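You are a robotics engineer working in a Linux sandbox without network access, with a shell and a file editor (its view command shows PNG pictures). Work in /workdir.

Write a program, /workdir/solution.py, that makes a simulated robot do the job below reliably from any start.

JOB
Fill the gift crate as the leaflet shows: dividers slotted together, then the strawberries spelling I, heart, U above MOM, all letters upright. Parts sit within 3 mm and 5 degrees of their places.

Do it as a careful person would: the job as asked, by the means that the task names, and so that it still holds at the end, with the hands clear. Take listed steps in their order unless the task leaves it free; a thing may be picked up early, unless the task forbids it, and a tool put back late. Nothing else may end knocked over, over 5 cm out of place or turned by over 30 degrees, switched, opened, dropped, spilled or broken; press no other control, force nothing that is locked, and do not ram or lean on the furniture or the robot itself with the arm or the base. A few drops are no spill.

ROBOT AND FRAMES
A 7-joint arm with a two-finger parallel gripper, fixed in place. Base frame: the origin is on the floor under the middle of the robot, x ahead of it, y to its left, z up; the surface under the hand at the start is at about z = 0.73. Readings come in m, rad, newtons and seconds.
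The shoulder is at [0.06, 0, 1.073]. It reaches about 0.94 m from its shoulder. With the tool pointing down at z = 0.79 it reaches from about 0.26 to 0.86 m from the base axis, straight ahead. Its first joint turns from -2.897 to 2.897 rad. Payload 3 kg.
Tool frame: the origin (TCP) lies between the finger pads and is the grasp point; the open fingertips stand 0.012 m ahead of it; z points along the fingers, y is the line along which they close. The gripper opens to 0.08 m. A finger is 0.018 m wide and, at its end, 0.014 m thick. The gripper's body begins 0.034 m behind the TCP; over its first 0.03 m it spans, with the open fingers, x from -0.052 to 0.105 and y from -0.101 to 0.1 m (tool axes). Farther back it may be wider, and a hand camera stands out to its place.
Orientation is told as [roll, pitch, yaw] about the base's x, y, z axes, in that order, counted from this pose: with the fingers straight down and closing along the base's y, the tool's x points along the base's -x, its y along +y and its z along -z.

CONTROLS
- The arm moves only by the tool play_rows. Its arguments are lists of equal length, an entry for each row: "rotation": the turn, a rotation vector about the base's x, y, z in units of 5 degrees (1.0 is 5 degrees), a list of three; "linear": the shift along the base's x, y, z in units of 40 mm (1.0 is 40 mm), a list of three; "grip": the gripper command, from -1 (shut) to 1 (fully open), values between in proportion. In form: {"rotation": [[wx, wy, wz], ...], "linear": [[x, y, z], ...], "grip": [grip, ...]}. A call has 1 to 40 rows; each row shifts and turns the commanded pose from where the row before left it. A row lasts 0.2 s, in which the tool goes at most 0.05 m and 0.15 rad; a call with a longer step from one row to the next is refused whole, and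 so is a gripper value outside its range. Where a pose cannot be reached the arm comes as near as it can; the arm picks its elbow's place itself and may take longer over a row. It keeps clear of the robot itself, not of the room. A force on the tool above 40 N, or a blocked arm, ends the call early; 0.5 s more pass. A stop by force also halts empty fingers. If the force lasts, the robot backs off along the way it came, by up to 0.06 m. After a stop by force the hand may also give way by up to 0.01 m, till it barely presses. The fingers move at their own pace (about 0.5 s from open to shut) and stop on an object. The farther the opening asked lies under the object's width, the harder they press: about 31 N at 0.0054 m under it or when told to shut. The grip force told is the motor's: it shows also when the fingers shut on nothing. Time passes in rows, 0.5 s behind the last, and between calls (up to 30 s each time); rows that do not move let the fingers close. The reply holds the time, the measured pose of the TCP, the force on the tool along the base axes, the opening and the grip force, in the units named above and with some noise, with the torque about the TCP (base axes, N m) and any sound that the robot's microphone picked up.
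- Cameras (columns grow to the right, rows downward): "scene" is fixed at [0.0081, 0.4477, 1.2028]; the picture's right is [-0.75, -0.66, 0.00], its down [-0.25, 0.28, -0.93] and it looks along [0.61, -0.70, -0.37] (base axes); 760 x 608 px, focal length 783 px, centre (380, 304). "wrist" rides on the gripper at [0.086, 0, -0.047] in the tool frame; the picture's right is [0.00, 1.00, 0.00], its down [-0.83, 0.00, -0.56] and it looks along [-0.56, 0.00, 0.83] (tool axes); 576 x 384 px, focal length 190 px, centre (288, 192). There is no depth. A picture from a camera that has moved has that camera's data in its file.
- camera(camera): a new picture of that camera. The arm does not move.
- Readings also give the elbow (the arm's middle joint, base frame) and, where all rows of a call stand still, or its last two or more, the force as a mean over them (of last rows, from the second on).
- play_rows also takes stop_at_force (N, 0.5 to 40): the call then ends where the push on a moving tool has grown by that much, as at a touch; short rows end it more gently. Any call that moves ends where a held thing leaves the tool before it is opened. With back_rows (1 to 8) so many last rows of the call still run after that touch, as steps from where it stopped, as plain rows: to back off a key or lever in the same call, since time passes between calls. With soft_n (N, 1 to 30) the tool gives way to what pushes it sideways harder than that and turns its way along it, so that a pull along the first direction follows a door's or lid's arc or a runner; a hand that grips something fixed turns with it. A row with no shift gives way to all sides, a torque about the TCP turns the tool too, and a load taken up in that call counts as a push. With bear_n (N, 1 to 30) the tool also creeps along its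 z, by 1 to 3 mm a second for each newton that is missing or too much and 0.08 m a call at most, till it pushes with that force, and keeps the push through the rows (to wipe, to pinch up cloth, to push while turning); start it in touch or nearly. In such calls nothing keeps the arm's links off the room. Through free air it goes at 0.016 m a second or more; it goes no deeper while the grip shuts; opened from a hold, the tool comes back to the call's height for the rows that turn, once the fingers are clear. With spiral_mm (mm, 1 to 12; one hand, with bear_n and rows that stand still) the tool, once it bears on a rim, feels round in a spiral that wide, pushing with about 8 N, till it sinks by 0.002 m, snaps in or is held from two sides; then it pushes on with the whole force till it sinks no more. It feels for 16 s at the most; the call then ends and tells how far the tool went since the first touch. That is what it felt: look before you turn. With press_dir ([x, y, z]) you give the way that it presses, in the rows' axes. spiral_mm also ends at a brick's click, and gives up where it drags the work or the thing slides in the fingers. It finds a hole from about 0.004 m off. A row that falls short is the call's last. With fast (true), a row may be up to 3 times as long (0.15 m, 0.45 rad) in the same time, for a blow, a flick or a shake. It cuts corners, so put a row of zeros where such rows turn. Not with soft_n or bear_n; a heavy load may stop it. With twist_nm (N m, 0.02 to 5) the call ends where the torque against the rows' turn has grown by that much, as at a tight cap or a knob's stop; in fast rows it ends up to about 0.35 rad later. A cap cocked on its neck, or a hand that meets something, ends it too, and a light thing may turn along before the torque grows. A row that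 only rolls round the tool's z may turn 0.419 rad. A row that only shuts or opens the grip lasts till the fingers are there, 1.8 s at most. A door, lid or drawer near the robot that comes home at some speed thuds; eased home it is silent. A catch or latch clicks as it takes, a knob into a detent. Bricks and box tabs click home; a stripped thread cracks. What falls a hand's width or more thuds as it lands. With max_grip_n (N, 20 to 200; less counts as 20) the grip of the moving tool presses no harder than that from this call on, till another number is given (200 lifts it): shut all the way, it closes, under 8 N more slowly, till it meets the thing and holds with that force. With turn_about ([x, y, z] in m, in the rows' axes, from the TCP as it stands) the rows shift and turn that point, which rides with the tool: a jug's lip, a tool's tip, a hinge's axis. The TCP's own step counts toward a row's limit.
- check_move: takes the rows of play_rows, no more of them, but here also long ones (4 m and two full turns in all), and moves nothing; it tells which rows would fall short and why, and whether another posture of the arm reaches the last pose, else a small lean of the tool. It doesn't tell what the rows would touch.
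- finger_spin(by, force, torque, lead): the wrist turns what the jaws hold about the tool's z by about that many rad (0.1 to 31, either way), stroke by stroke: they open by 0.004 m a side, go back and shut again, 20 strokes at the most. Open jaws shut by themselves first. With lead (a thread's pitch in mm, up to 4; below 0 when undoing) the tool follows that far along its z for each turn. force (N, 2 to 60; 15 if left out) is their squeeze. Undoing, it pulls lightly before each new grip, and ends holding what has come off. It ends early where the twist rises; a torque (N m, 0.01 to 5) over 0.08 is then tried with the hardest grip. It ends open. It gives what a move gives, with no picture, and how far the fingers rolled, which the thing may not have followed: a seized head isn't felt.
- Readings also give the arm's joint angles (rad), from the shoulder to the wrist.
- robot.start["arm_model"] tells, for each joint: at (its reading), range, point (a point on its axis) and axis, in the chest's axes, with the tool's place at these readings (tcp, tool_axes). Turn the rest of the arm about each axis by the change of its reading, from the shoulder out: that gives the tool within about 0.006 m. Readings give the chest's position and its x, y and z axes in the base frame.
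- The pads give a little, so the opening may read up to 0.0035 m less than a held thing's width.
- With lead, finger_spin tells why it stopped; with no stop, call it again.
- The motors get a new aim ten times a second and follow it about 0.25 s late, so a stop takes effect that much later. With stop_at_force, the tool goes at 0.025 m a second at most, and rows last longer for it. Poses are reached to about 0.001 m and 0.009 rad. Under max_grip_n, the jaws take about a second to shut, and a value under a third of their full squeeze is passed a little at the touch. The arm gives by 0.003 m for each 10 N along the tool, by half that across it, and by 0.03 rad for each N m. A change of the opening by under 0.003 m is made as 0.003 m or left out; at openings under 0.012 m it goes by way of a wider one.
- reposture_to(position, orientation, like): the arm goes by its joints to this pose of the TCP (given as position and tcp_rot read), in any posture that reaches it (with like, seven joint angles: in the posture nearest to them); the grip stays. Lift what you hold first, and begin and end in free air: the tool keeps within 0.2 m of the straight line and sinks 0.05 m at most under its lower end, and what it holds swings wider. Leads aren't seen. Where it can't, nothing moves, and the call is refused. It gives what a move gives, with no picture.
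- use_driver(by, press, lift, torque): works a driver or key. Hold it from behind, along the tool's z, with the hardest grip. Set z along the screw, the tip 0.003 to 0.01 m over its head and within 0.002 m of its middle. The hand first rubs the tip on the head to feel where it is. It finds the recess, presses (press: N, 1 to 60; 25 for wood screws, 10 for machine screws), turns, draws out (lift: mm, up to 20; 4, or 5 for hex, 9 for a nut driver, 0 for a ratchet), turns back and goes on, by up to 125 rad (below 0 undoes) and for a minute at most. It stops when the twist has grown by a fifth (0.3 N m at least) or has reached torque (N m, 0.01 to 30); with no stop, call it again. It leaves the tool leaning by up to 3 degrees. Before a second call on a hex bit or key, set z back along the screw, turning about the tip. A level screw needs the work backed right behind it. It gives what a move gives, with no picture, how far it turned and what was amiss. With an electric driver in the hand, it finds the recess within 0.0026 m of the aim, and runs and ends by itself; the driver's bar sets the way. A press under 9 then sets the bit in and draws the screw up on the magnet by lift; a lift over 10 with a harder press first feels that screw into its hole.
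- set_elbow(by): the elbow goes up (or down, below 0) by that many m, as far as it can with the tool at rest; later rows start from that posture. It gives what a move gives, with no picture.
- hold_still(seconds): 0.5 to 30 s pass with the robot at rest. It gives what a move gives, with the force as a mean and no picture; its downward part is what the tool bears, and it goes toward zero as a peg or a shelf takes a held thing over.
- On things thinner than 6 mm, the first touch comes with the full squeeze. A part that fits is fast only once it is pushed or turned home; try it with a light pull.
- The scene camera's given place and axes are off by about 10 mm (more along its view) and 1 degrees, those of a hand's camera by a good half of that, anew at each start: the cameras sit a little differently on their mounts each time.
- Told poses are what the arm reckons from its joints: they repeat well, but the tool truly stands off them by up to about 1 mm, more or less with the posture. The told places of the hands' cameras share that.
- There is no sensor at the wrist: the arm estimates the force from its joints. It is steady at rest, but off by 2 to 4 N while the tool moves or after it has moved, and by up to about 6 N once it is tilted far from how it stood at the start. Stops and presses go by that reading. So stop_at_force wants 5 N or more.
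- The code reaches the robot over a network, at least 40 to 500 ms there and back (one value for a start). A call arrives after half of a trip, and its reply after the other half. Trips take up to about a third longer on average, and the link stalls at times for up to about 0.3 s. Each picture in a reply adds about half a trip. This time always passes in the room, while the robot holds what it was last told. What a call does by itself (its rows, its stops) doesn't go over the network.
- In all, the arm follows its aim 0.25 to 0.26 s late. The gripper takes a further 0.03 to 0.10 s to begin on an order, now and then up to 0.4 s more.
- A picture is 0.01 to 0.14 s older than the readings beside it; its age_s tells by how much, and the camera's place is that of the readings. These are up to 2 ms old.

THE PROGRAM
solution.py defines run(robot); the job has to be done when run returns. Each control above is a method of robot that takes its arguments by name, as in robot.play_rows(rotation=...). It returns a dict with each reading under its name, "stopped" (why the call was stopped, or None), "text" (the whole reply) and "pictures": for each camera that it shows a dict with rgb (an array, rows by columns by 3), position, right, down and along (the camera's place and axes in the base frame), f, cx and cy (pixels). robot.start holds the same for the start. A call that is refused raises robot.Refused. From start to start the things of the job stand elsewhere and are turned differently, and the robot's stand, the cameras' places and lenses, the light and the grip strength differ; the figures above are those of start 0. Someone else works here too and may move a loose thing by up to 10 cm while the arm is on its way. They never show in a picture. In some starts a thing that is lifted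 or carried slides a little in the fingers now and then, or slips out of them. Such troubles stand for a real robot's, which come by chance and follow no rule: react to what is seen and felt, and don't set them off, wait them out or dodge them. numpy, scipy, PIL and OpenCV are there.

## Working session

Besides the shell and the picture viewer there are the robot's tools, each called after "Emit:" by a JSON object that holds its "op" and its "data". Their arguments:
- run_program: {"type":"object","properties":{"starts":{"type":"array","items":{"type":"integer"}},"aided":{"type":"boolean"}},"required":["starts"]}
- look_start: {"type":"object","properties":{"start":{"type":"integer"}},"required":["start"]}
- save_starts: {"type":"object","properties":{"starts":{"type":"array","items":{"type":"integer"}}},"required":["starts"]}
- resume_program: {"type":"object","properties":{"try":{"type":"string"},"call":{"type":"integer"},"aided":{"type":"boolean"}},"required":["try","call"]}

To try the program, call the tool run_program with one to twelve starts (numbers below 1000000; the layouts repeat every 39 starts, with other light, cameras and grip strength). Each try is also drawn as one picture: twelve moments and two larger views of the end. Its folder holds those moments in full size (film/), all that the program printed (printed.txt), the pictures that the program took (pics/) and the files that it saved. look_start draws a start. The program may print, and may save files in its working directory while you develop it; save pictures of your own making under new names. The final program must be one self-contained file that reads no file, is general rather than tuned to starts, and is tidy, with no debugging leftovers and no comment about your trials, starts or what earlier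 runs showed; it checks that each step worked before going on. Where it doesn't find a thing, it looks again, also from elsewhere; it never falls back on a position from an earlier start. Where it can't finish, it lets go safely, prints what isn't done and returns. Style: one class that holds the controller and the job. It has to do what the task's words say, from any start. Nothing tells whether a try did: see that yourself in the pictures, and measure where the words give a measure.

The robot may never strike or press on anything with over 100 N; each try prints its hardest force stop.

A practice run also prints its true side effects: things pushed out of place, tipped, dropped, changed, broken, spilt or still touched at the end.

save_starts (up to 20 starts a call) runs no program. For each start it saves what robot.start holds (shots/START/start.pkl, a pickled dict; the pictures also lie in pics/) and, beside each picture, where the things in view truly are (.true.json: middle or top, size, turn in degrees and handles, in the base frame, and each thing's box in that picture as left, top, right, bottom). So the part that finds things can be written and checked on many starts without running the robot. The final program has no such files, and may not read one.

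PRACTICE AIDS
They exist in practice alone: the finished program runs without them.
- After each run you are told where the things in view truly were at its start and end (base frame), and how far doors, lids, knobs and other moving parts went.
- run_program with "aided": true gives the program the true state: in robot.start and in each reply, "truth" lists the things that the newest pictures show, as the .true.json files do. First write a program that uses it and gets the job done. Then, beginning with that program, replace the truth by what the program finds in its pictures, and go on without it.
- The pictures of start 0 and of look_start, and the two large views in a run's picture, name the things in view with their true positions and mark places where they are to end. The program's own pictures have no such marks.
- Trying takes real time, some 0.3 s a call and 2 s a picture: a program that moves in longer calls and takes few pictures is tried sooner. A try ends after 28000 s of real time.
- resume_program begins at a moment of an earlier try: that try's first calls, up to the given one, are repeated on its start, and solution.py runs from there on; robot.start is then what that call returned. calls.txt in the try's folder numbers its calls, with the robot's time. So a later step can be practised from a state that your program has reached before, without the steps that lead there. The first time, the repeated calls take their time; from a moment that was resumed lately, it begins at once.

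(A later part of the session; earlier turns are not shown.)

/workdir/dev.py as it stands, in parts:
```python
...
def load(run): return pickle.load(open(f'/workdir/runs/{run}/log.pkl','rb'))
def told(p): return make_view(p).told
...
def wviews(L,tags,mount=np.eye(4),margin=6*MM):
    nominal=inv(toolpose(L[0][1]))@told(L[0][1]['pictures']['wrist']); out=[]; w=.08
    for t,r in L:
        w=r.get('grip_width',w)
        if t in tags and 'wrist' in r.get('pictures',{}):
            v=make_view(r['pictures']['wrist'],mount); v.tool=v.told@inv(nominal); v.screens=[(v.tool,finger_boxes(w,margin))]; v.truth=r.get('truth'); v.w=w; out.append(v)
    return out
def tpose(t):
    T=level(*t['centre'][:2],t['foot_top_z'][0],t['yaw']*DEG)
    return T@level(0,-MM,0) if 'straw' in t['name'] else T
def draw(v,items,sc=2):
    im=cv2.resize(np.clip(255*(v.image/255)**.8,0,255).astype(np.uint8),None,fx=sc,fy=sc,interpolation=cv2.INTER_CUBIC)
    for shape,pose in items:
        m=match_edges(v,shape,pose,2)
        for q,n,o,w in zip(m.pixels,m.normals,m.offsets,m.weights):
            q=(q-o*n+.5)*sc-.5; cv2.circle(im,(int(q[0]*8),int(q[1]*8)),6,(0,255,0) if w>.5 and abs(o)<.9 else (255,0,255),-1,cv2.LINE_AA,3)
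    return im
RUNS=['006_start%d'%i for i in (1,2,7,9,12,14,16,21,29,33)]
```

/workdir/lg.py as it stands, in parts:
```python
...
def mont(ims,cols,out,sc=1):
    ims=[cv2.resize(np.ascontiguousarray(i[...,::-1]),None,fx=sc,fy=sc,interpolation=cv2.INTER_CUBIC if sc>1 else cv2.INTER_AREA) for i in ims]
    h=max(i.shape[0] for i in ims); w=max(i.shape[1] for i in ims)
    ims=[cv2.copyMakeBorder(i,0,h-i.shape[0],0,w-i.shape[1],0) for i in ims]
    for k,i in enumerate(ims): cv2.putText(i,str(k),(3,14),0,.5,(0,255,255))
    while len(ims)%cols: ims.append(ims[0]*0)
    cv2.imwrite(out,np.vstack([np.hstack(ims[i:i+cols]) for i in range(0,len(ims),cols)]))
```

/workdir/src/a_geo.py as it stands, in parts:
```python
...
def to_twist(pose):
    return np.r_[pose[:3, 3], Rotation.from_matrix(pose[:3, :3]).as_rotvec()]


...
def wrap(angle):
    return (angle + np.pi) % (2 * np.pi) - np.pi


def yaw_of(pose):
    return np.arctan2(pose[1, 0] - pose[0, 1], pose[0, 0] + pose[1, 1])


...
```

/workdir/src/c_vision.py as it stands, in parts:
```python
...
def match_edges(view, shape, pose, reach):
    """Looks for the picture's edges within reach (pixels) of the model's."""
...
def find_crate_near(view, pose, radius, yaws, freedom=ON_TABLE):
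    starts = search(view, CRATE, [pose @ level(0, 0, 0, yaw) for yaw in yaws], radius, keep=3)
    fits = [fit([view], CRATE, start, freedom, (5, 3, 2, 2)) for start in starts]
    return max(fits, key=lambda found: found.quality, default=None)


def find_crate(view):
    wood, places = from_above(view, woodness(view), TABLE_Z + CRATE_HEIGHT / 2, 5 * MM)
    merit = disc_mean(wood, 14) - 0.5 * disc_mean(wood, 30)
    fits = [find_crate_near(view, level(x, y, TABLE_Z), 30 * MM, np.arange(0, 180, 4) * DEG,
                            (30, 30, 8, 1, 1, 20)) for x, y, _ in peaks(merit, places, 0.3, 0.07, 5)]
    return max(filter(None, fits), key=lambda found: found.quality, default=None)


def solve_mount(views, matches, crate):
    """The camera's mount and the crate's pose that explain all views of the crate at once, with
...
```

```bash
cd /workdir && ls -la . src runs && cat src/a_geo.py src/b_shapes.py
```

```text
.:
total 92
drwxr-xr-x  8 agent agent 4096 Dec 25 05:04 .
drwxr-xr-x 22 root  root  4096 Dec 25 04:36 ..
-rw-r--r--  1 agent agent 1567 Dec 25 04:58 base.py
-rw-r--r--  1 agent agent  276 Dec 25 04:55 bm0.pkl
-rw-r--r--  1 agent agent 2904 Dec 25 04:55 bm0.py
-rw-r--r--  1 agent agent  470 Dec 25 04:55 bm1.pkl
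-rw-r--r--  1 agent agent 2635 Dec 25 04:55 bm1.py
-rw-r--r--  1 agent agent 2803 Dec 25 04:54 cal0.py
-rw-r--r--  1 agent agent  308 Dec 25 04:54 cal5.pkl
-rw-r--r--  1 agent agent 1472 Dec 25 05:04 dev.py
-rw-r--r--  1 agent agent 1468 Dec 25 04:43 lay.py
-rw-r--r--  1 agent agent 1218 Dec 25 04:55 lf.py
-rw-r--r--  1 agent agent  759 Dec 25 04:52 lg.py
-rw-r--r--  1 agent agent  581 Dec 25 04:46 mont.py
drwxr-xr-x  2 agent agent 4096 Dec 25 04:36 pics
drwxr-xr-x 15 agent agent 4096 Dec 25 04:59 runs
drwxr-xr-x 42 agent agent 4096 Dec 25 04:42 shots
-rw-r--r--  1 agent agent 3531 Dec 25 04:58 solution.py
drwxr-xr-x  2 agent agent 4096 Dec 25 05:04 src
drwxr-xr-x  3 agent agent 4096 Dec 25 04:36 start0
-rw-r--r--  1 agent agent  518 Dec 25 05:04 t1.py
drwxr-xr-x  2 agent agent 4096 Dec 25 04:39 v
-rw-r--r--  1 agent agent 1888 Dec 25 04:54 vis.py

runs:
total 60
drwxr-xr-x 15 agent agent 4096 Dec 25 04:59 .
drwxr-xr-x  8 agent agent 4096 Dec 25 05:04 ..
drwxr-xr-x  3 agent agent 4096 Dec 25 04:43 003_start2
drwxr-xr-x  4 agent agent 4096 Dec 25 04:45 004_start0
drwxr-xr-x  4 agent agent 4096 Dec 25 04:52 005_start0
drwxr-xr-x  4 agent agent 4096 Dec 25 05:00 006_start1
drwxr-xr-x  4 agent agent 4096 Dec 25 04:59 006_start12
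drwxr-xr-x  4 agent agent 4096 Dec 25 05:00 006_start14
drwxr-xr-x  4 agent agent 4096 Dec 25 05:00 006_start16
drwxr-xr-x  4 agent agent 4096 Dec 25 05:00 006_start2
drwxr-xr-x  4 agent agent 4096 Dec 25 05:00 006_start21
drwxr-xr-x  4 agent agent 4096 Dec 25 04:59 006_start29
drwxr-xr-x  4 agent agent 4096 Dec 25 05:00 006_start33
drwxr-xr-x  4 agent agent 4096 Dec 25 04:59 006_start7
drwxr-xr-x  4 agent agent 4096 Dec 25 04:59 006_start9

src:
total 36
drwxr-xr-x 2 agent agent  4096 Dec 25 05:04 .
drwxr-xr-x 8 agent agent  4096 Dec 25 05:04 ..
-rw-r--r-- 1 agent agent  2616 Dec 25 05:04 a_geo.py
-rw-r--r-- 1 agent agent  5324 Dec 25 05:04 b_shapes.py
-rw-r--r-- 1 agent agent 13166 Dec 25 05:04 c_vision.py
"""Fills the gift crate: three dividers, then the berries I, heart, U above M, O, M.

Things are found by fitting models of their edges to the hand camera's pictures. Poses are
4 x 4 matrices in the base frame; a thing's origin is the middle of its underside.
"""
from itertools import product
from types import SimpleNamespace

import cv2
import numpy as np
from numpy.linalg import inv, norm
from scipy.interpolate import CubicSpline
from scipy.spatial.transform import Rotation

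MM = 1e-3
DEG = np.pi / 180
TABLE_Z = 0.73
SHOULDER = np.array([0.06, 0.0, 1.073])
TOOL_DOWN = np.diag([-1.0, 1.0, -1.0])
FINGERTIP = 12 * MM

CRATE_HALF = np.array([92, 76]) * MM
CRATE_INNER = np.array([82, 66]) * MM
CRATE_HEIGHT = 30 * MM
CRATE_FLOOR = 6 * MM
SLOT_X = 28 * MM
DIVIDER_HEIGHT = 24 * MM
BERRY_AXIS = 19.5 * MM
BERRY_WIDEST = 8 * MM


# ---------------------------------------------------------------- geometry

def turn(x=0.0, y=0.0, z=0.0):
    return cv2.Rodrigues(np.array([x, y, z], float))[0]


def frame(rotation=None, position=(0, 0, 0)):
    pose = np.eye(4)
    pose[:3, 3] = position
    if rotation is not None:
        pose[:3, :3] = rotation
    return pose


def level(x, y, z, yaw=0.0):
    return frame(turn(z=yaw), (x, y, z))


def raised(pose, by):
    return level(0, 0, by) @ pose


def from_twist(twist):
    return frame(turn(*twist[3:]), twist[:3])


def to_twist(pose):
    return np.r_[pose[:3, 3], Rotation.from_matrix(pose[:3, :3]).as_rotvec()]


def apply(pose, points):
    return np.asarray(points) @ pose[:3, :3].T + pose[:3, 3]


def unit(vectors):
    return vectors / np.maximum(norm(vectors, axis=-1, keepdims=True), 1e-12)


def wrap(angle):
    return (angle + np.pi) % (2 * np.pi) - np.pi


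def yaw_of(pose):
    return np.arctan2(pose[1, 0] - pose[0, 1], pose[0, 0] + pose[1, 1])


def tilt_of(pose):
    return np.arccos(np.clip(pose[2, 2], -1, 1))


def apart(a, b):
    """Level distance between two poses."""
    return norm(a[:2, 3] - b[:2, 3])


def azimuth(point):
    return np.arctan2(point[1] - SHOULDER[1], point[0] - SHOULDER[0])


def box(x0, x1, y0, y1, z0, z1):
    return np.sort(np.array([[x0, y0, z0], [x1, y1, z1]]), axis=0)


def blocked(points, eye, boxes):
    """Which of the points have one of the boxes between them and the eye."""
    ray = eye - points
    ray = np.where(np.abs(ray) < 1e-9, 1e-9, ray)[:, None]
    a = (boxes[:, 0] + 1e-4 - points[:, None]) / ray
    b = (boxes[:, 1] - 1e-4 - points[:, None]) / ray
    enter, leave = np.minimum(a, b).max(2), np.maximum(a, b).min(2)
    return ((enter < leave) & (leave > 0) & (enter < 1)).any(1)


# ---------------------------------------------------------------- shapes of the things

def along_lines(lines, step):
    """Points and their directions along straight lines given by their two ends."""
    points, directions = [], []
    for start, end, *own_step in lines:
        start, span = np.array(start, float), np.subtract(end, start)
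        count = max(1, round(norm(span) / (own_step[0] if own_step else step)))
        points.append(start + np.outer((np.arange(count) + 0.5) / count, span))
        directions.append(np.tile(unit(span), (count, 1)))
    return np.vstack(points), np.vstack(directions)


def crate_shape():
    (x, y), (xi, yi), top, floor = CRATE_HALF, CRATE_INNER, CRATE_HEIGHT, CRATE_FLOOR
    mouth, slot = 6 * MM, 2.2 * MM
    lines = []
    for a, b in product((1, -1), repeat=2):
        for z in (0, top):
            lines += [((0, a * y, z), (b * x, a * y, z)), ((a * x, 0, z), (a * x, b * y, z))]
        lines += [((0, a * yi, floor), (b * xi, a * yi, floor), 10 * MM),
                  ((a * xi, 0, floor), (a * xi, b * yi, floor), 10 * MM),
                  ((a * xi, b * mouth, top), (a * xi, b * yi, top)),
                  ((0, a * yi, top), (b * (SLOT_X - mouth), a * yi, top)),
                  ((b * (SLOT_X + mouth), a * yi, top), (b * xi, a * yi, top)),
                  ((a * x, b * y, 0), (a * x, b * y, top))]
        sides = [(a * xi, b * slot), (b * (SLOT_X - slot), a * yi), (b * (SLOT_X + slot), a * yi)]
        lines += [((u, v, floor + 3 * MM), (u, v, top - 5 * MM)) for u, v in sides]
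    points, directions = along_lines(lines, 5 * MM)
    walls = [box(-x, x, a * yi, a * y, 0, top) for a in (1, -1)]
    walls += [box(a * xi, a * x, -y, y, 0, top) for a in (1, -1)]
    return SimpleNamespace(name="crate", points=points, directions=directions, body=None,
                           boxes=np.array(walls + [box(-x, x, -y, y, 0, floor)]))


def divider_shape(name, length, notches):
    x, y, top = length / 2, 2 * MM, DIVIDER_HEIGHT
    cuts = [-x] + [notch + side * 5 * MM for notch in notches for side in (-1, 1)] + [x]
    lines = []
    for a in (1, -1):
        lines += [((u, a * y, top), (v, a * y, top)) for u, v in zip(cuts[::2], cuts[1::2])]
        lines += [((-x, a * y, 0), (x, a * y, 0), 8 * MM),
                  ((a * x, -0.6 * y, top), (a * x, 0.6 * y, top), 0.3 * MM)]
        lines += [((a * x, b * y, 4 * MM), (a * x, b * y, top), 3 * MM) for b in (1, -1)]
    points, directions = along_lines(lines, 4 * MM)
    return SimpleNamespace(name=name, points=points, directions=directions, body=None,
                           length=length, boxes=np.array([box(-x, x, -y, y, 0, top)]))


def berry_shape(name, strokes, letter_sign, colour):
    """An egg that lies along y, leaves at +y, with a raised letter that is lighter (+1) or
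    darker (-1) than its coat. Strokes are given in mm as seen from above."""
    angles = np.linspace(0, np.pi, 33)
    radii = np.array([0, 4.7, 9.1, 13.0, 16.1, 17.3, 16.1, 10.9, 0]) * MM
    radius = CubicSpline(np.linspace(0, np.pi, 9), radii, bc_type="natural")(angles)
    along = -23.5 * MM + 43.5 * MM * (1 - np.cos(angles)) / 2
    around = np.linspace(0, 2 * np.pi, 40, endpoint=False)
    outward = np.stack([np.cos(around), 0 * around, np.sin(around)], -1)
    body = radius[:, None, None] * outward + np.c_[0 * along, along, 0 * along + BERRY_AXIS][:, None]
    normals = unit(outward - np.gradient(radius, along)[:, None, None] * np.array([0, 1, 0]))

    def on_coat(flat):
        r = np.interp(flat[:, 1], along, radius) + 0.6 * MM
        return np.c_[flat, BERRY_AXIS + np.sqrt(r ** 2 - flat[:, 0] ** 2)]

    lines = [(a, b) for stroke in strokes for a, b in zip(stroke, stroke[1:])]
    flat, flat_directions = along_lines(np.array(lines) * MM, 1.2 * MM)
    points = on_coat(flat)
    body, normals = body.reshape(-1, 3), normals.reshape(-1, 3)
    to_letter = norm(body[:, None] - points, axis=2)
    bare = (to_letter.min(1) > 3 * MM) & (body[:, 2] > 17 * MM) & (np.abs(body[:, 1] + 2 * MM) < 19 * MM)
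    return SimpleNamespace(
        name=name, points=points, directions=unit(on_coat(flat + 1e-4 * flat_directions) - points),
        normals=normals[to_letter.argmin(0)], letter_sign=letter_sign, colour=np.array(colour),
        body=body, coat=body[bare][::3], coat_normals=normals[bare][::3],
        boxes=np.array([box(-18, 18, -6, 21, 0, 32), box(-11, 11, -24, 27, 0, 38)]) * MM)


def mirrored(half):
    return [half, [(-x, y) for x, y in half]]


CRATE = crate_shape()
LONG = divider_shape("long divider", 172 * MM, (-SLOT_X, SLOT_X))
SHORT = divider_shape("short divider", 140 * MM, ())
BERRY_I = berry_shape("berry I", [[(0, -5), (0, 13.2)], [(-5.4, -5), (5.4, -5)],
                                  [(-5.4, 13.2), (5.4, 13.2)]], -1, (0, 0))
BERRY_HEART = berry_shape("berry heart", mirrored(
    [(0, 8.3), (0.9, 10.6), (3.6, 12.8), (7.6, 12.0), (9.6, 8.2), (7.8, 3.4), (1.0, -3.2), (0, -5)]),
    1, (0, 0))
BERRY_U = berry_shape("berry U", mirrored(
    [(7.3, 13.2), (7.3, 1.0), (6.3, -2.0), (3.7, -4.2), (0, -5)]), -1, (0, 0))
BERRY_M = berry_shape("berry M", mirrored([(8.2, -6), (8.2, 13.3), (0, 0.3)]), 1, (0, 0))
BERRY_O = berry_shape("berry O", mirrored(
    [(7.3 * np.sin(a), 4.1 + 9.1 * np.cos(a)) for a in np.linspace(0, np.pi, 9)]), -1, (0, 0))
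```

```bash
cd /workdir && cat src/c_vision.py dev.py t1.py lg.py base.py solution.py
```

```text
# ---------------------------------------------------------------- pictures

def finger_boxes(opening, margin=0.0):
    """The fingers in the tool frame: the pads, and the wider parts behind them."""
    gap = opening / 2
    boxes = [box(-x, x, side * (gap + y0), side * (gap + y1), z0, z1) for side in (1, -1)
             for x, y0, y1, z0, z1 in np.array([(9, 0, 14, -10, 12), (11, 4, 22, -22, -6),
                                                (12, 2, 30, -50, -20)]) * MM]
    return np.array(boxes) + np.array([[-margin], [margin]])


def make_view(picture, mount=np.eye(4)):
    """A picture with its camera; mount is the camera's true pose within its told one."""
    axes = np.array([picture[key] for key in ("right", "down", "along")], float).T
    told = frame(Rotation.from_matrix(axes).as_matrix(), picture["position"])
    image = np.asarray(picture["rgb"], np.float32)
    logs = np.log(cv2.GaussianBlur(image, (0, 0), 0.7) + 10)
    chroma = logs[..., ::2] - logs[..., 1:2]
    green = (chroma.max(2) < -0.01) & (logs[..., 1] > 4)
    table = np.median(logs[green], axis=0) if green.sum() > 500 else np.median(logs, axis=(0, 1))
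    return SimpleNamespace(
        image=image, light=logs.mean(2) - table.mean(), chroma=chroma - (table[::2] - table[1]),
        told=told, pose=told @ mount, focal=float(picture["f"]), screens=[], slopes={},
        centre=np.array([picture["cx"], picture["cy"]]) - 0.5, size=np.array(image.shape[1::-1]))


def project(view, points):
    """Pixels of points given in the camera's frame."""
    return points[..., :2] / np.maximum(points[..., 2:], 1e-3) * view.focal + view.centre


def sample(image, pixels, how=cv2.INTER_LINEAR):
    grid = pixels.reshape(len(pixels), -1, 2).astype(np.float32)
    return cv2.remap(image, grid, None, how).reshape(pixels.shape[:-1] + image.shape[2:])


def in_sight(view, pose, points):
    """Which of a thing's points are in the picture and behind none of the view's screens."""
    local = apply(inv(view.pose) @ pose, points)
    pixels = project(view, local)
    seen = (local[:, 2] > 0.02) & (pixels > 4).all(1) & (pixels < view.size - 5).all(1)
    for place, boxes in view.screens:
        back = inv(place)
        seen &= ~blocked(apply(back @ pose, points), (back @ view.pose)[:3, 3], boxes)
    return seen


def berry_edges(shape, camera):
    """The egg's outline and both flanks of the letter's strokes, as this camera sees them."""
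    local = apply(camera, shape.body)
    hull = cv2.convexHull((local[:, :2] / local[:, 2:]).astype(np.float32), returnPoints=False)
    ring = shape.body[hull[:, 0]]
    ring = np.vstack([ring, ring[:1]])
    eye = inv(camera)[:3, 3]
    rays = unit(ring - eye)
    run = np.r_[0, np.cumsum(norm(np.diff(rays, axis=0), axis=1))]
    even = np.linspace(0, run[-1], 64, endpoint=False)
    outline = np.stack([np.interp(even, run, ring[:, k]) for k in range(3)], -1)
    ahead = unit(np.roll(outline, -1, 0) - np.roll(outline, 1, 0))
    bare = (outline[:, 2] > 10 * MM) & (outline[:, 1] < 18.5 * MM)
    sight = unit(shape.points - eye)
    facing = (sight * shape.normals).sum(1) < -0.3
    stroke, direction = shape.points[facing], shape.directions[facing]
    aside = 1.2 * MM * unit(np.cross(direction, sight[facing]))
    points = np.vstack([outline[bare], stroke + aside, stroke - aside])
    directions = np.vstack([ahead[bare], direction, -direction])
    signs = np.r_[np.zeros(bare.sum()), np.full(2 * len(stroke), -shape.letter_sign)]
    free = norm(points[:, None] - shape.points, axis=2).min(1) > 1.1 * MM
    return points[free], directions[free], signs[free]


def visible_edges(view, shape, pose):
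    """Edge points of a thing with their pixels, normals and the sign of the step in brightness
    along the normal (0 where either may be)."""
    camera = inv(view.pose) @ pose
    if shape.body is None:
        own = ~blocked(shape.points, inv(camera)[:3, 3], shape.boxes)
        points, directions, signs = shape.points[own], shape.directions[own], np.zeros(own.sum())
    else:
        points, directions, signs = berry_edges(shape, camera)
    pixels = project(view, apply(camera, points))
    ahead = project(view, apply(camera, points + MM * directions)) - pixels
    scale = view.focal * MM / np.maximum(apply(camera, points)[:, 2], 1e-3)
    seen = in_sight(view, pose, points) & (norm(ahead, axis=1) > 0.15 * scale)
    return points[seen], pixels[seen], unit(ahead[seen, ::-1] * [1, -1]), signs[seen]


def match_edges(view, shape, pose, reach):
    """Looks for the picture's edges within reach (pixels) of the model's."""
    points, pixels, normals, signs = visible_edges(view, shape, pose)
    if not len(points):
        return SimpleNamespace(points=points, pixels=pixels, normals=normals, signs=signs,
                               offsets=signs, weights=signs)
    steps = np.arange(-reach - 1, reach + 1.01, 0.5)
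    tangents = normals[:, ::-1] * [1, -1]
    grid = (pixels[:, None, None] + steps[:, None, None] * normals[:, None, None]
            + np.array([[-1], [0], [1]]) * tangents[:, None, None])
    colours = sample(view.image, grid, cv2.INTER_CUBIC).mean(2)
    change = colours[:, 2:] - colours[:, :-2]
    strength = np.where(signs[:, None] == 0, norm(change, axis=2), signs[:, None] * change.sum(2) / 1.7)
    before, here, after = strength[:, :-2], strength[:, 1:-1], strength[:, 2:]
    steps = steps[2:-2]
    merit = np.where((here > before) & (here >= after), here, 0) / (1 + (steps / (0.6 * reach)) ** 2)
    best = np.arange(len(points)), merit.argmax(1)
    bend = np.minimum(before[best] - 2 * here[best] + after[best], -1e-6)
    offsets = steps[best[1]] + np.clip(0.25 * (before[best] - after[best]) / bend, -0.5, 0.5)
    weights = np.clip((here[best] - 4) / 8, 0, 1) * (merit[best] > 0)
    return SimpleNamespace(points=points, pixels=pixels + offsets[:, None] * normals,
                           normals=normals, signs=signs, offsets=offsets, weights=weights)


def edge_equations(view, match, camera, softness):
    """Misfits of matched edges, their robust weights, and how they change with a twist of the
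    thing and with a twist of the camera."""
    local = apply(camera, match.points)
    misfit = ((project(view, local) - match.pixels) * match.normals).sum(1)
    pull = np.c_[match.normals, -(match.normals * local[:, :2]).sum(1) / local[:, 2]]
    pull *= view.focal / local[:, 2:]
    own = pull @ camera[:3, :3]
    weights = match.weights / (1 + (misfit / softness) ** 2)
    return misfit, weights, np.c_[own, np.cross(match.points, own)], -np.c_[pull, np.cross(local, pull)]


def fit(views, shape, pose, freedom, reaches=(4, 3, 2, 2), prior=None):
    """Refines a pose on the edges in the views. Freedom tells how far (mm, degrees, in the
    thing's axes) it is expected to lie from the prior pose. The quality is the share of the
    model's edges that the pictures bear out."""
    prior = pose if prior is None else prior
    stiffness = np.diag(1 / (np.array(freedom) * [MM, MM, MM, DEG, DEG, DEG]) ** 2)
    for reach in reaches:
        matches = [match_edges(view, shape, pose, reach) for view in views]
        for _ in range(4):
            normal, drive = stiffness.copy(), -stiffness @ to_twist(inv(prior) @ pose)
            for view, match in zip(views, matches):
                misfit, weights, slope, _ = edge_equations(view, match, inv(view.pose) @ pose, reach / 4)
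                normal += slope.T @ (slope * weights[:, None])
                drive -= slope.T @ (misfit * weights)
            pose = pose @ from_twist(np.linalg.solve(normal, drive))
    matches = [match_edges(view, shape, pose, 2) for view in views]
    good = np.concatenate([m.weights * (np.abs(m.offsets) < 0.9) for m in matches])
    letter = np.concatenate([m.signs != 0 for m in matches])
    return SimpleNamespace(shape=shape, pose=pose, matches=matches, count=len(good),
                           quality=good.sum() / max(len(good), 30),
                           letter=good[letter].sum() / max(letter.sum(), 10))


def slope_images(view, blur):
    """Slopes of the brightness and of the colour, as a vector and as a tensor, kept below one."""
    if blur not in view.slopes:
        smooth = cv2.GaussianBlur(np.dstack([view.light, view.chroma]), (0, 0), blur)
        gx, gy = (cv2.Sobel(smooth, cv2.CV_32F, *order) * blur / 8 for order in ((1, 0), (0, 1)))
        xx, xy, yy = (gx * gx).sum(2), (gx * gy).sum(2), (gy * gy).sum(2)
        size = xx + yy + 0.04 ** 2
        view.slopes[blur] = (np.dstack([gx[..., 0], gy[..., 0]]) / np.sqrt(size)[..., None],
                             np.dstack([xx - yy, 2 * xy]) / size[..., None])
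    return view.slopes[blur]


def search(view, shape, poses, radius, keep=1):
    """Shifts each pose over a level grid and returns those whose edges agree best."""
    distance = max((inv(view.pose) @ poses[0])[2, 3], 0.05)
    step = max(1.2 * distance / view.focal, radius / 12)
    vector, tensor = slope_images(view, 1.0 if step < 2 * distance / view.focal else 2.0)
    line = np.arange(-(radius // step), radius // step + 1) * step
    shifts = np.array([(x, y, 0) for x in line for y in line if np.hypot(x, y) <= radius])
    ranked = []
    for pose in poses:
        points, _, normals, signs = visible_edges(view, shape, pose)
        if len(points) < 20:
            continue
        every = slice(None, None, 1 + len(points) // 150)
        points, (nx, ny), signs = points[every], normals[every].T, signs[every]
        pixels = project(view, apply(inv(view.pose) @ pose, points) + (shifts @ view.pose[:3, :3])[:, None])
        merit = (sample(tensor, pixels) * np.c_[nx * nx - ny * ny, 2 * nx * ny]).sum(2)
        if signs.any():
            merit = np.where(signs == 0, merit, signs * (sample(vector, pixels) * np.c_[nx, ny]).sum(2))
        merit = merit.sum(1) / (len(points) + 10)
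        ranked.append((merit.max(), frame(None, shifts[merit.argmax()]) @ pose))
    return [pose for _, pose in sorted(ranked, key=lambda entry: -entry[0])[:keep]]


def from_above(view, image, z, step):
    """The image laid on the level plane at z within the arm's reach, and each cell's place."""
    x, y = np.meshgrid(np.arange(0.0, 1.05, step), np.arange(-0.95, 0.95, step), indexing="ij")
    places = np.dstack([x, y, 0 * x + z])
    local = apply(inv(view.pose), places)
    pixels = np.where(local[..., 2:] > 0.02, project(view, local), -9)
    return sample(image, pixels), places


def disc_mean(image, radius):
    x, y = np.mgrid[-int(radius):int(radius) + 1, -int(radius):int(radius) + 1]
    disc = (np.hypot(x, y) <= radius).astype(np.float32)
    return cv2.filter2D(image, -1, disc / disc.sum())


def peaks(merit, places, least, spacing, count):
    """The places of the highest peaks that lie within the arm's reach."""
    merit = np.where(norm(places[..., :2] - SHOULDER[:2], axis=2) < 0.95, merit, 0)
    found = []
    while len(found) < count and merit.max() > least:
        found.append(places.reshape(-1, 3)[merit.argmax()])
        merit[norm(places - found[-1], axis=2) < spacing] = 0
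    return found


def woodness(view):
    return np.clip((view.chroma[..., 0] - view.chroma[..., 1] - 0.3) / 0.25, 0, 1)


ON_TABLE = (30, 30, 2, 0.3, 0.3, 20)


def find_crate_near(view, pose, radius, yaws, freedom=ON_TABLE):
    starts = search(view, CRATE, [pose @ level(0, 0, 0, yaw) for yaw in yaws], radius, keep=3)
    fits = [fit([view], CRATE, start, freedom, (5, 3, 2, 2)) for start in starts]
    return max(fits, key=lambda found: found.quality, default=None)


def find_crate(view):
    wood, places = from_above(view, woodness(view), TABLE_Z + CRATE_HEIGHT / 2, 5 * MM)
    merit = disc_mean(wood, 14) - 0.5 * disc_mean(wood, 30)
    fits = [find_crate_near(view, level(x, y, TABLE_Z), 30 * MM, np.arange(0, 180, 4) * DEG,
                            (30, 30, 8, 1, 1, 20)) for x, y, _ in peaks(merit, places, 0.3, 0.07, 5)]
    return max(filter(None, fits), key=lambda found: found.quality, default=None)


def solve_mount(views, matches, crate):
    """The camera's mount and the crate's pose that explain all views of the crate at once, with
    the worst view's misfit in pixels."""
    mount, start = np.eye(4), level(*crate[:2, 3], TABLE_Z, yaw_of(crate))
    stiffness = np.diag(1 / (np.array([6, 6, 6, 1, 1, 1, 50, 50, 0.3, 0.1, 0.1, 20])
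                             * np.tile([MM, MM, MM, DEG, DEG, DEG], 2)) ** 2)
    for softness in (30, 10, 3, 1, 1, 0.5, 0.5, 0.5):
        normal, worst = stiffness.copy(), 0.0
        drive = -stiffness @ np.r_[to_twist(mount), to_twist(inv(start) @ crate)]
        for view, match in zip(views, matches):
            misfit, weights, own, camera = edge_equations(view, match, inv(view.told @ mount) @ crate, softness)
            slope = np.c_[camera, own]
            normal += slope.T @ (slope * weights[:, None])
            drive -= slope.T @ (misfit * weights)
            worst = max(worst, np.percentile(np.abs(misfit[match.weights > 0.5]), 70))
        step = np.linalg.solve(normal, drive)
        mount, crate = mount @ from_twist(step[:6]), crate @ from_twist(step[6:])
    return mount, crate, worst

import glob,pickle,json,time
for f in sorted(glob.glob('/workdir/src/[abc]_*.py')): exec(compile(open(f).read(),f,'exec'))
from lg import mont
np.set_printoptions(suppress=True,linewidth=200)
def load(run): return pickle.load(open(f'/workdir/runs/{run}/log.pkl','rb'))
def told(p): return make_view(p).told
def toolpose(r): return frame(Rotation.from_euler('xyz',r['tcp_rot']).as_matrix()@TOOL_DOWN,r['position'])
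def wviews(L,tags,mount=np.eye(4),margin=6*MM):
    nominal=inv(toolpose(L[0][1]))@told(L[0][1]['pictures']['wrist']); out=[]; w=.08
    for t,r in L:
        w=r.get('grip_width',w)
        if t in tags and 'wrist' in r.get('pictures',{}):
            v=make_view(r['pictures']['wrist'],mount); v.tool=v.told@inv(nominal); v.screens=[(v.tool,finger_boxes(w,margin))]; v.truth=r.get('truth'); v.w=w; out.append(v)
    return out
def tpose(t):
    T=level(*t['centre'][:2],t['foot_top_z'][0],t['yaw']*DEG)
    return T@level(0,-MM,0) if 'straw' in t['name'] else T
def draw(v,items,sc=2):
    im=cv2.resize(np.clip(255*(v.image/255)**.8,0,255).astype(np.uint8),None,fx=sc,fy=sc,interpolation=cv2.INTER_CUBIC)
    for shape,pose in items:
        m=match_edges(v,shape,pose,2)
        for q,n,o,w in zip(m.pixels,m.normals,m.offsets,m.weights):
            q=(q-o*n+.5)*sc-.5; cv2.circle(im,(int(q[0]*8),int(q[1]*8)),6,(0,255,0) if w>.5 and abs(o)<.9 else (255,0,255),-1,cv2.LINE_AA,3)
    return im
RUNS=['006_start%d'%i for i in (1,2,7,9,12,14,16,21,29,33)]
from dev import *
for i in range(39):
    s=pickle.load(open(f'shots/{i}/start.pkl','rb')); T=[tpose(t) for t in json.load(open(f'shots/{i}/pics/000_scene.true.json'))['things'] if t['name']=='gift crate'][0]
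    o=''
    for c in('scene','wrist'):
        t=time.time(); v=make_view(s['pictures'][c]); f=find_crate(v)
        o+=f' | {c} none' if f is None else f' | {c} q {f.quality:.2f} n {f.count} d {apart(f.pose,T)*1e3:.0f} yaw {wrap(2*(yaw_of(f.pose)-yaw_of(T)))/2/DEG:.1f} {time.time()-t:.1f}s'
    print(i,o)
import pickle,sys,cv2,numpy as np
def pics(run,tag=None,cam='wrist'):
    L=pickle.load(open(f'runs/{run}/log.pkl','rb'))
    return [r['pictures'][cam] for t,r in L if cam in r.get('pictures',{}) and (tag is None or t in tag)]
def mont(ims,cols,out,sc=1):
    ims=[cv2.resize(np.ascontiguousarray(i[...,::-1]),None,fx=sc,fy=sc,interpolation=cv2.INTER_CUBIC if sc>1 else cv2.INTER_AREA) for i in ims]
    h=max(i.shape[0] for i in ims); w=max(i.shape[1] for i in ims)
    ims=[cv2.copyMakeBorder(i,0,h-i.shape[0],0,w-i.shape[1],0) for i in ims]
    for k,i in enumerate(ims): cv2.putText(i,str(k),(3,14),0,.5,(0,255,255))
    while len(ims)%cols: ims.append(ims[0]*0)
    cv2.imwrite(out,np.vstack([np.hstack(ims[i:i+cols]) for i in range(0,len(ims),cols)]))
import numpy as np, pickle, time
from scipy.spatial.transform import Rotation as Rot
R0=np.diag([-1.,1,-1])
def Rz(a): return Rot.from_rotvec([0,0,a]).as_matrix()
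def Ry(a): return Rot.from_rotvec([0,a,0]).as_matrix()
def Rx(a): return Rot.from_rotvec([a,0,0]).as_matrix()
D=np.radians
class B:
    def __init__(s,robot):
        s.r=robot; s.last=robot.start; s.g=1.; s.log=[('start',robot.start)]; s.truth=robot.start.get('truth')
        s.cp,s.cR=s.pose()
    def pose(s):
        return np.array(s.last['position']), Rot.from_euler('xyz',s.last['tcp_rot']).as_matrix()@R0
    def rec(s,tag,r):
        s.last=r if 'position' in r else s.last
        s.log.append((tag,r)); 
        if r.get('truth'): s.truth=r['truth']
        return r
    def go(s,p,R=None,g=None,v=0.04,w=0.14,hold=0,tag='go',**kw):
        if g is not None: s.g=g
        if R is None: R=s.cR
        p=np.array(p,float); p0,Ra=s.cp,s.cR; d=p-p0; rv=Rot.from_matrix(R@Ra.T).as_rotvec()
        n=max(1,int(np.ceil(max(np.linalg.norm(d)/v,np.linalg.norm(rv)/w))))
        n=min(n,40-hold)
        r=s.r.play_rows(rotation=[list(rv/n/np.radians(5))]*n+[[0,0,0]]*hold,linear=[list(d/n/.04)]*n+[[0,0,0]]*hold,grip=[s.g]*(n+hold),**kw)
        s.rec(tag,r)
        p1,R1=s.pose(); s.cp,s.cR=p,R
        if r['stopped'] or 'out of reach' in r['text']: s.cp,s.cR=p1,R1; print(r['text'].split('\n')[0])
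        s.cp=s.cp+.4*(p1-s.cp)
        return r
    def cam(s,c='wrist',tag='cam'):
        return s.rec(tag,s.r.camera(camera=c))
    def save(s):
        pickle.dump(s.log,open('log.pkl','wb'))
import numpy as np, pickle, time
from scipy.spatial.transform import Rotation as Rot
R0=np.diag([-1.,1,-1])
def Rz(a): return Rot.from_rotvec([0,0,a]).as_matrix()
def Ry(a): return Rot.from_rotvec([0,a,0]).as_matrix()
def Rx(a): return Rot.from_rotvec([a,0,0]).as_matrix()
D=np.radians
class B:
    def __init__(s,robot):
        s.r=robot; s.last=robot.start; s.g=1.; s.log=[('start',robot.start)]; s.truth=robot.start.get('truth')
        s.cp,s.cR=s.pose()
    def pose(s):
        return np.array(s.last['position']), Rot.from_euler('xyz',s.last['tcp_rot']).as_matrix()@R0
    def rec(s,tag,r):
        s.last=r if 'position' in r else s.last
        s.log.append((tag,r)); 
        if r.get('truth'): s.truth=r['truth']
        return r
    def go(s,p,R=None,g=None,v=0.04,w=0.14,hold=0,tag='go',**kw):
        if g is not None: s.g=g
        if R is None: R=s.cR
        p=np.array(p,float); p0,Ra=s.cp,s.cR; d=p-p0; rv=Rot.from_matrix(R@Ra.T).as_rotvec()
        n=max(1,int(np.ceil(max(np.linalg.norm(d)/v,np.linalg.norm(rv)/w))))
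        n=min(n,40-hold)
        r=s.r.play_rows(rotation=[list(rv/n/np.radians(5))]*n+[[0,0,0]]*hold,linear=[list(d/n/.04)]*n+[[0,0,0]]*hold,grip=[s.g]*(n+hold),**kw)
        s.rec(tag,r)
        p1,R1=s.pose(); s.cp,s.cR=p,R
        if r['stopped'] or 'out of reach' in r['text']: s.cp,s.cR=p1,R1; print(r['text'].split('\n')[0])
        s.cp=s.cp+.4*(p1-s.cp)
        return r
    def cam(s,c='wrist',tag='cam'):
        return s.rec(tag,s.r.camera(camera=c))
    def save(s):
        pickle.dump(s.log,open('log.pkl','wb'))
def run(robot):
    b=B(robot); known={}
    def upd():
        for n in set(t['name'] for t in b.truth):
            new=[t for t in b.truth if t['name']==n]
            if len(new)>=len(known.get(n,[])): known[n]=new
    f=lambda n:[t for k in sorted(known) if n in k for t in known[k]]
    upd()
    def view(c,yaw,z,fwd=0,pitch=0,roll=0,tag='cam'):
        az=np.arctan2(c[1],c[0]-.06); a=az+D(yaw)
        R=Rz(a)@Ry(D(pitch))@Rx(D(roll))@R0
        p=np.array([c[0],c[1],z])+Rz(a)@[fwd,0,0]
        r=np.hypot(p[0]-.06,p[1])
        if r>.785: p[:2]=[.06,0]+(p[:2]-[.06,0])*.785/r
        b.go(p,R,hold=1); b.cam(tag=tag); upd()
    cc=lambda n:np.mean([t['centre'] for t in f(n)],0)
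    view(cc('gift crate'),0,.95,-.04,tag='survey')
    for a in [(0,.84,0),(-90,.81,0),(-30,.84,-.04,-20),(30,.85,0.02,20),(90,.81,0),(0,.81,0)]:
        view(cc('gift crate'),*a,tag='crate')
    view(cc('divider'),0,.90,-.02,tag='rack')
    t=f('long divider')[0]; c=t['centre']; y=(t['yaw']-np.degrees(np.arctan2(c[1],c[0]-.06)))%180
    view(c,y,.81,tag='rack'); view(cc('divider'),0,.82,tag='rack')
    view(cc('straw'),0,.92,-.03,tag='berries')
    view(cc('straw'),0,.87,-.01,tag='berries')
    for k in range(6):
        t=f('straw')[k]; c=t['centre']; y=(t['yaw']-np.degrees(np.arctan2(c[1],c[0]-.06)))%180-90
        view(c,y,.81,.02,tag='berry')
    b.cam('scene','end')
    prev={}
    for tag,r in b.log:
        for t in r.get('truth') or []:
            if 'brown' in t['name'] or 'short' in t['name']:
                L=prev.setdefault(t['name'],[])
                if t['centre'] not in L:
                    L.append(t['centre'])
                    if len(L)>2: print('MOVED',tag,r.get('time'),t['name'],L)
            else:
                if t['name'] in prev and prev[t['name']]!=(t['centre'],t['yaw']): print('MOVED',tag,r.get('time'),t['name'],prev[t['name']],t['centre'],t['yaw'])
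                prev[t['name']]=(t['centre'],t['yaw'])
    b.save()
```

View /workdir/start0/pics/000_scene.png

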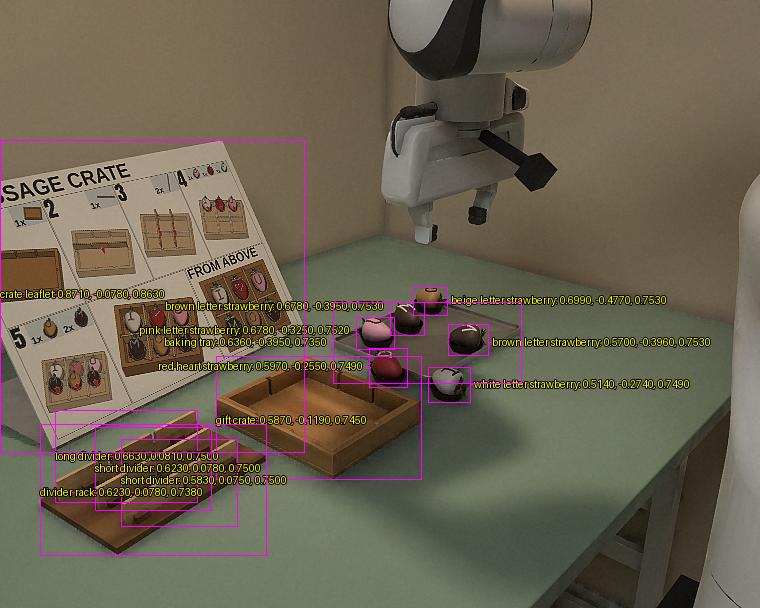

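```bash
cd /workdir && cat > t2.py <<'E'
from dev import *
M={}
for run in RUNS:
    L=load(run); t=time.time()
    sv=wviews(L,['survey'])[0]; f=find_crate(sv)
    T=[tpose(t) for t in sv.truth if t['name']=='gift crate'][0]
    vs=wviews(L,['crate']); mount=np.eye(4); crate=f.pose; ms=[]; used=[]; qs=[]
    for v in vs:
        v.pose=v.told@mount
        g=find_crate_near(v,crate,20*MM,np.array([-2,0,2])*DEG,(30,30,10,1.5,1.5,20))
        g=fit([v],CRATE,g.pose,(30,30,10,2,2,20),(3,2,2))
        qs.append(round(g.quality,2)); used.append(v); ms.append(g.matches[0])
        mount,crate,worst=solve_mount(used,ms,crate)
    for v in vs: v.pose=v.told@mount
    ms=[match_edges(v,CRATE,crate,2) for v in vs]
    mount,crate,worst=solve_mount(vs,ms,crate)
    M[run]=mount
    print(run,qs,'worst %.2f'%worst,(to_twist(mount)/[MM,MM,MM,DEG,DEG,DEG]).round(2),((crate[:3,3]-T[:3,3])/MM).round(1),round(wrap(2*(yaw_of(crate)-yaw_of(T)))/2/DEG,1),'%.1fs'%(time.time()-t))
pickle.dump(M,open('mounts.pkl','wb'))
E
python t2.py
```

```text
006_start1 [np.float64(0.96), np.float64(0.96), np.float64(0.96), np.float64(0.95), np.float64(0.96), np.float64(0.95)] worst 0.33 [-5.21 -2.42  7.29 -0.16  0.21  0.53] [ 0.1 -0.4  0.2] -0.6 2.8s
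006_start2 [np.float64(0.53), np.float64(0.89), np.float64(0.95), np.float64(0.94), np.float64(0.88), np.float64(0.93)] worst 0.39 [-2.97  1.94  5.63  0.25 -0.23  0.65] [-1.   1.2  0.1] -0.9 3.0s
006_start7 [np.float64(0.94), np.float64(0.95), np.float64(0.91), np.float64(0.96), np.float64(0.94), np.float64(0.96)] worst 0.33 [-5.26  5.87  6.74  0.04 -0.42 -0.39] [ 0.1 -0.7 -0. ] 0.3 3.0s
006_start9 [np.float64(0.92), np.float64(0.85), np.float64(0.9), np.float64(0.92), np.float64(0.93), np.float64(0.9)] worst 0.37 [ -4.4   -5.44 -12.2    0.34   0.19   0.95] [ 0.5 -0.  -0.2] -0.0 2.5s
006_start12 [np.float64(0.94), np.float64(0.96), np.float64(0.96), np.float64(0.95), np.float64(0.93), np.float64(0.9)] worst 0.38 [-0.87  2.53  2.24  0.34 -0.61  0.35] [ 0.5 -0.6  0.2] -0.2 2.8s
006_start14 [np.float64(0.93), np.float64(0.88), np.float64(0.98), np.float64(0.92), np.float64(0.9), np.float64(0.91)] worst 0.70 [ 0.48  1.33  4.93 -0.04 -0.04  0.92] [1.  1.1 0.3] -0.7 3.0s
006_start16 [np.float64(0.93), np.float64(0.95), np.float64(0.88), np.float64(0.92), np.float64(0.9), np.float64(0.94)] worst 0.36 [ 2.84  4.55  7.64  0.28 -0.49  1.1 ] [ 0.3 -0.6 -0.2] -0.2 3.0s
006_start21 [np.float64(0.45), np.float64(0.46), np.float64(0.66), np.float64(0.51), np.float64(0.49), np.float64(0.54)] worst 1.59 [ 1.27 -3.3   2.79 -0.13 -1.06  1.19] [ 6.7 -5.5  0. ] -2.1 2.9s
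006_start29 [np.float64(0.8), np.float64(0.87), np.float64(0.84), np.float64(0.88), np.float64(0.86), np.float64(0.74)] worst 0.44 [-0.14  1.25 -6.5   0.37 -0.27  0.24] [-0.1 -0.2 -0.2] -0.0 3.1s
006_start33 [np.float64(0.93), np.float64(0.95), np.float64(0.96), np.float64(0.96), np.float64(0.9), np.float64(0.94)] worst 0.37 [ 1.46  2.65 -4.03  0.14  0.33 -0.92] [ 0.4 -0.6  0.2] 0.3 2.6s
```

```bash
cd /workdir && cat > t3.py <<'E'
from dev import *
ims=[]
for run in ['006_start21','006_start14','006_start2']:
    L=load(run)
    sv=wviews(L,['survey'])[0]; f=find_crate(sv); print(f.quality)
    vs=wviews(L,['crate'])
    ims.append(draw(sv,[(CRATE,f.pose)],1))
    for v in vs[:2]:
        g=find_crate_near(v,f.pose,20*MM,np.array([-2,0,2])*DEG,(30,30,10,1.5,1.5,20))
        ims.append(draw(v,[(CRATE,g.pose)],1))
mont(ims,3,'v/a.png')
E
python t3.py
```

```text
0.622439058823774
0.9376772527640822
0.6759560467167334
```

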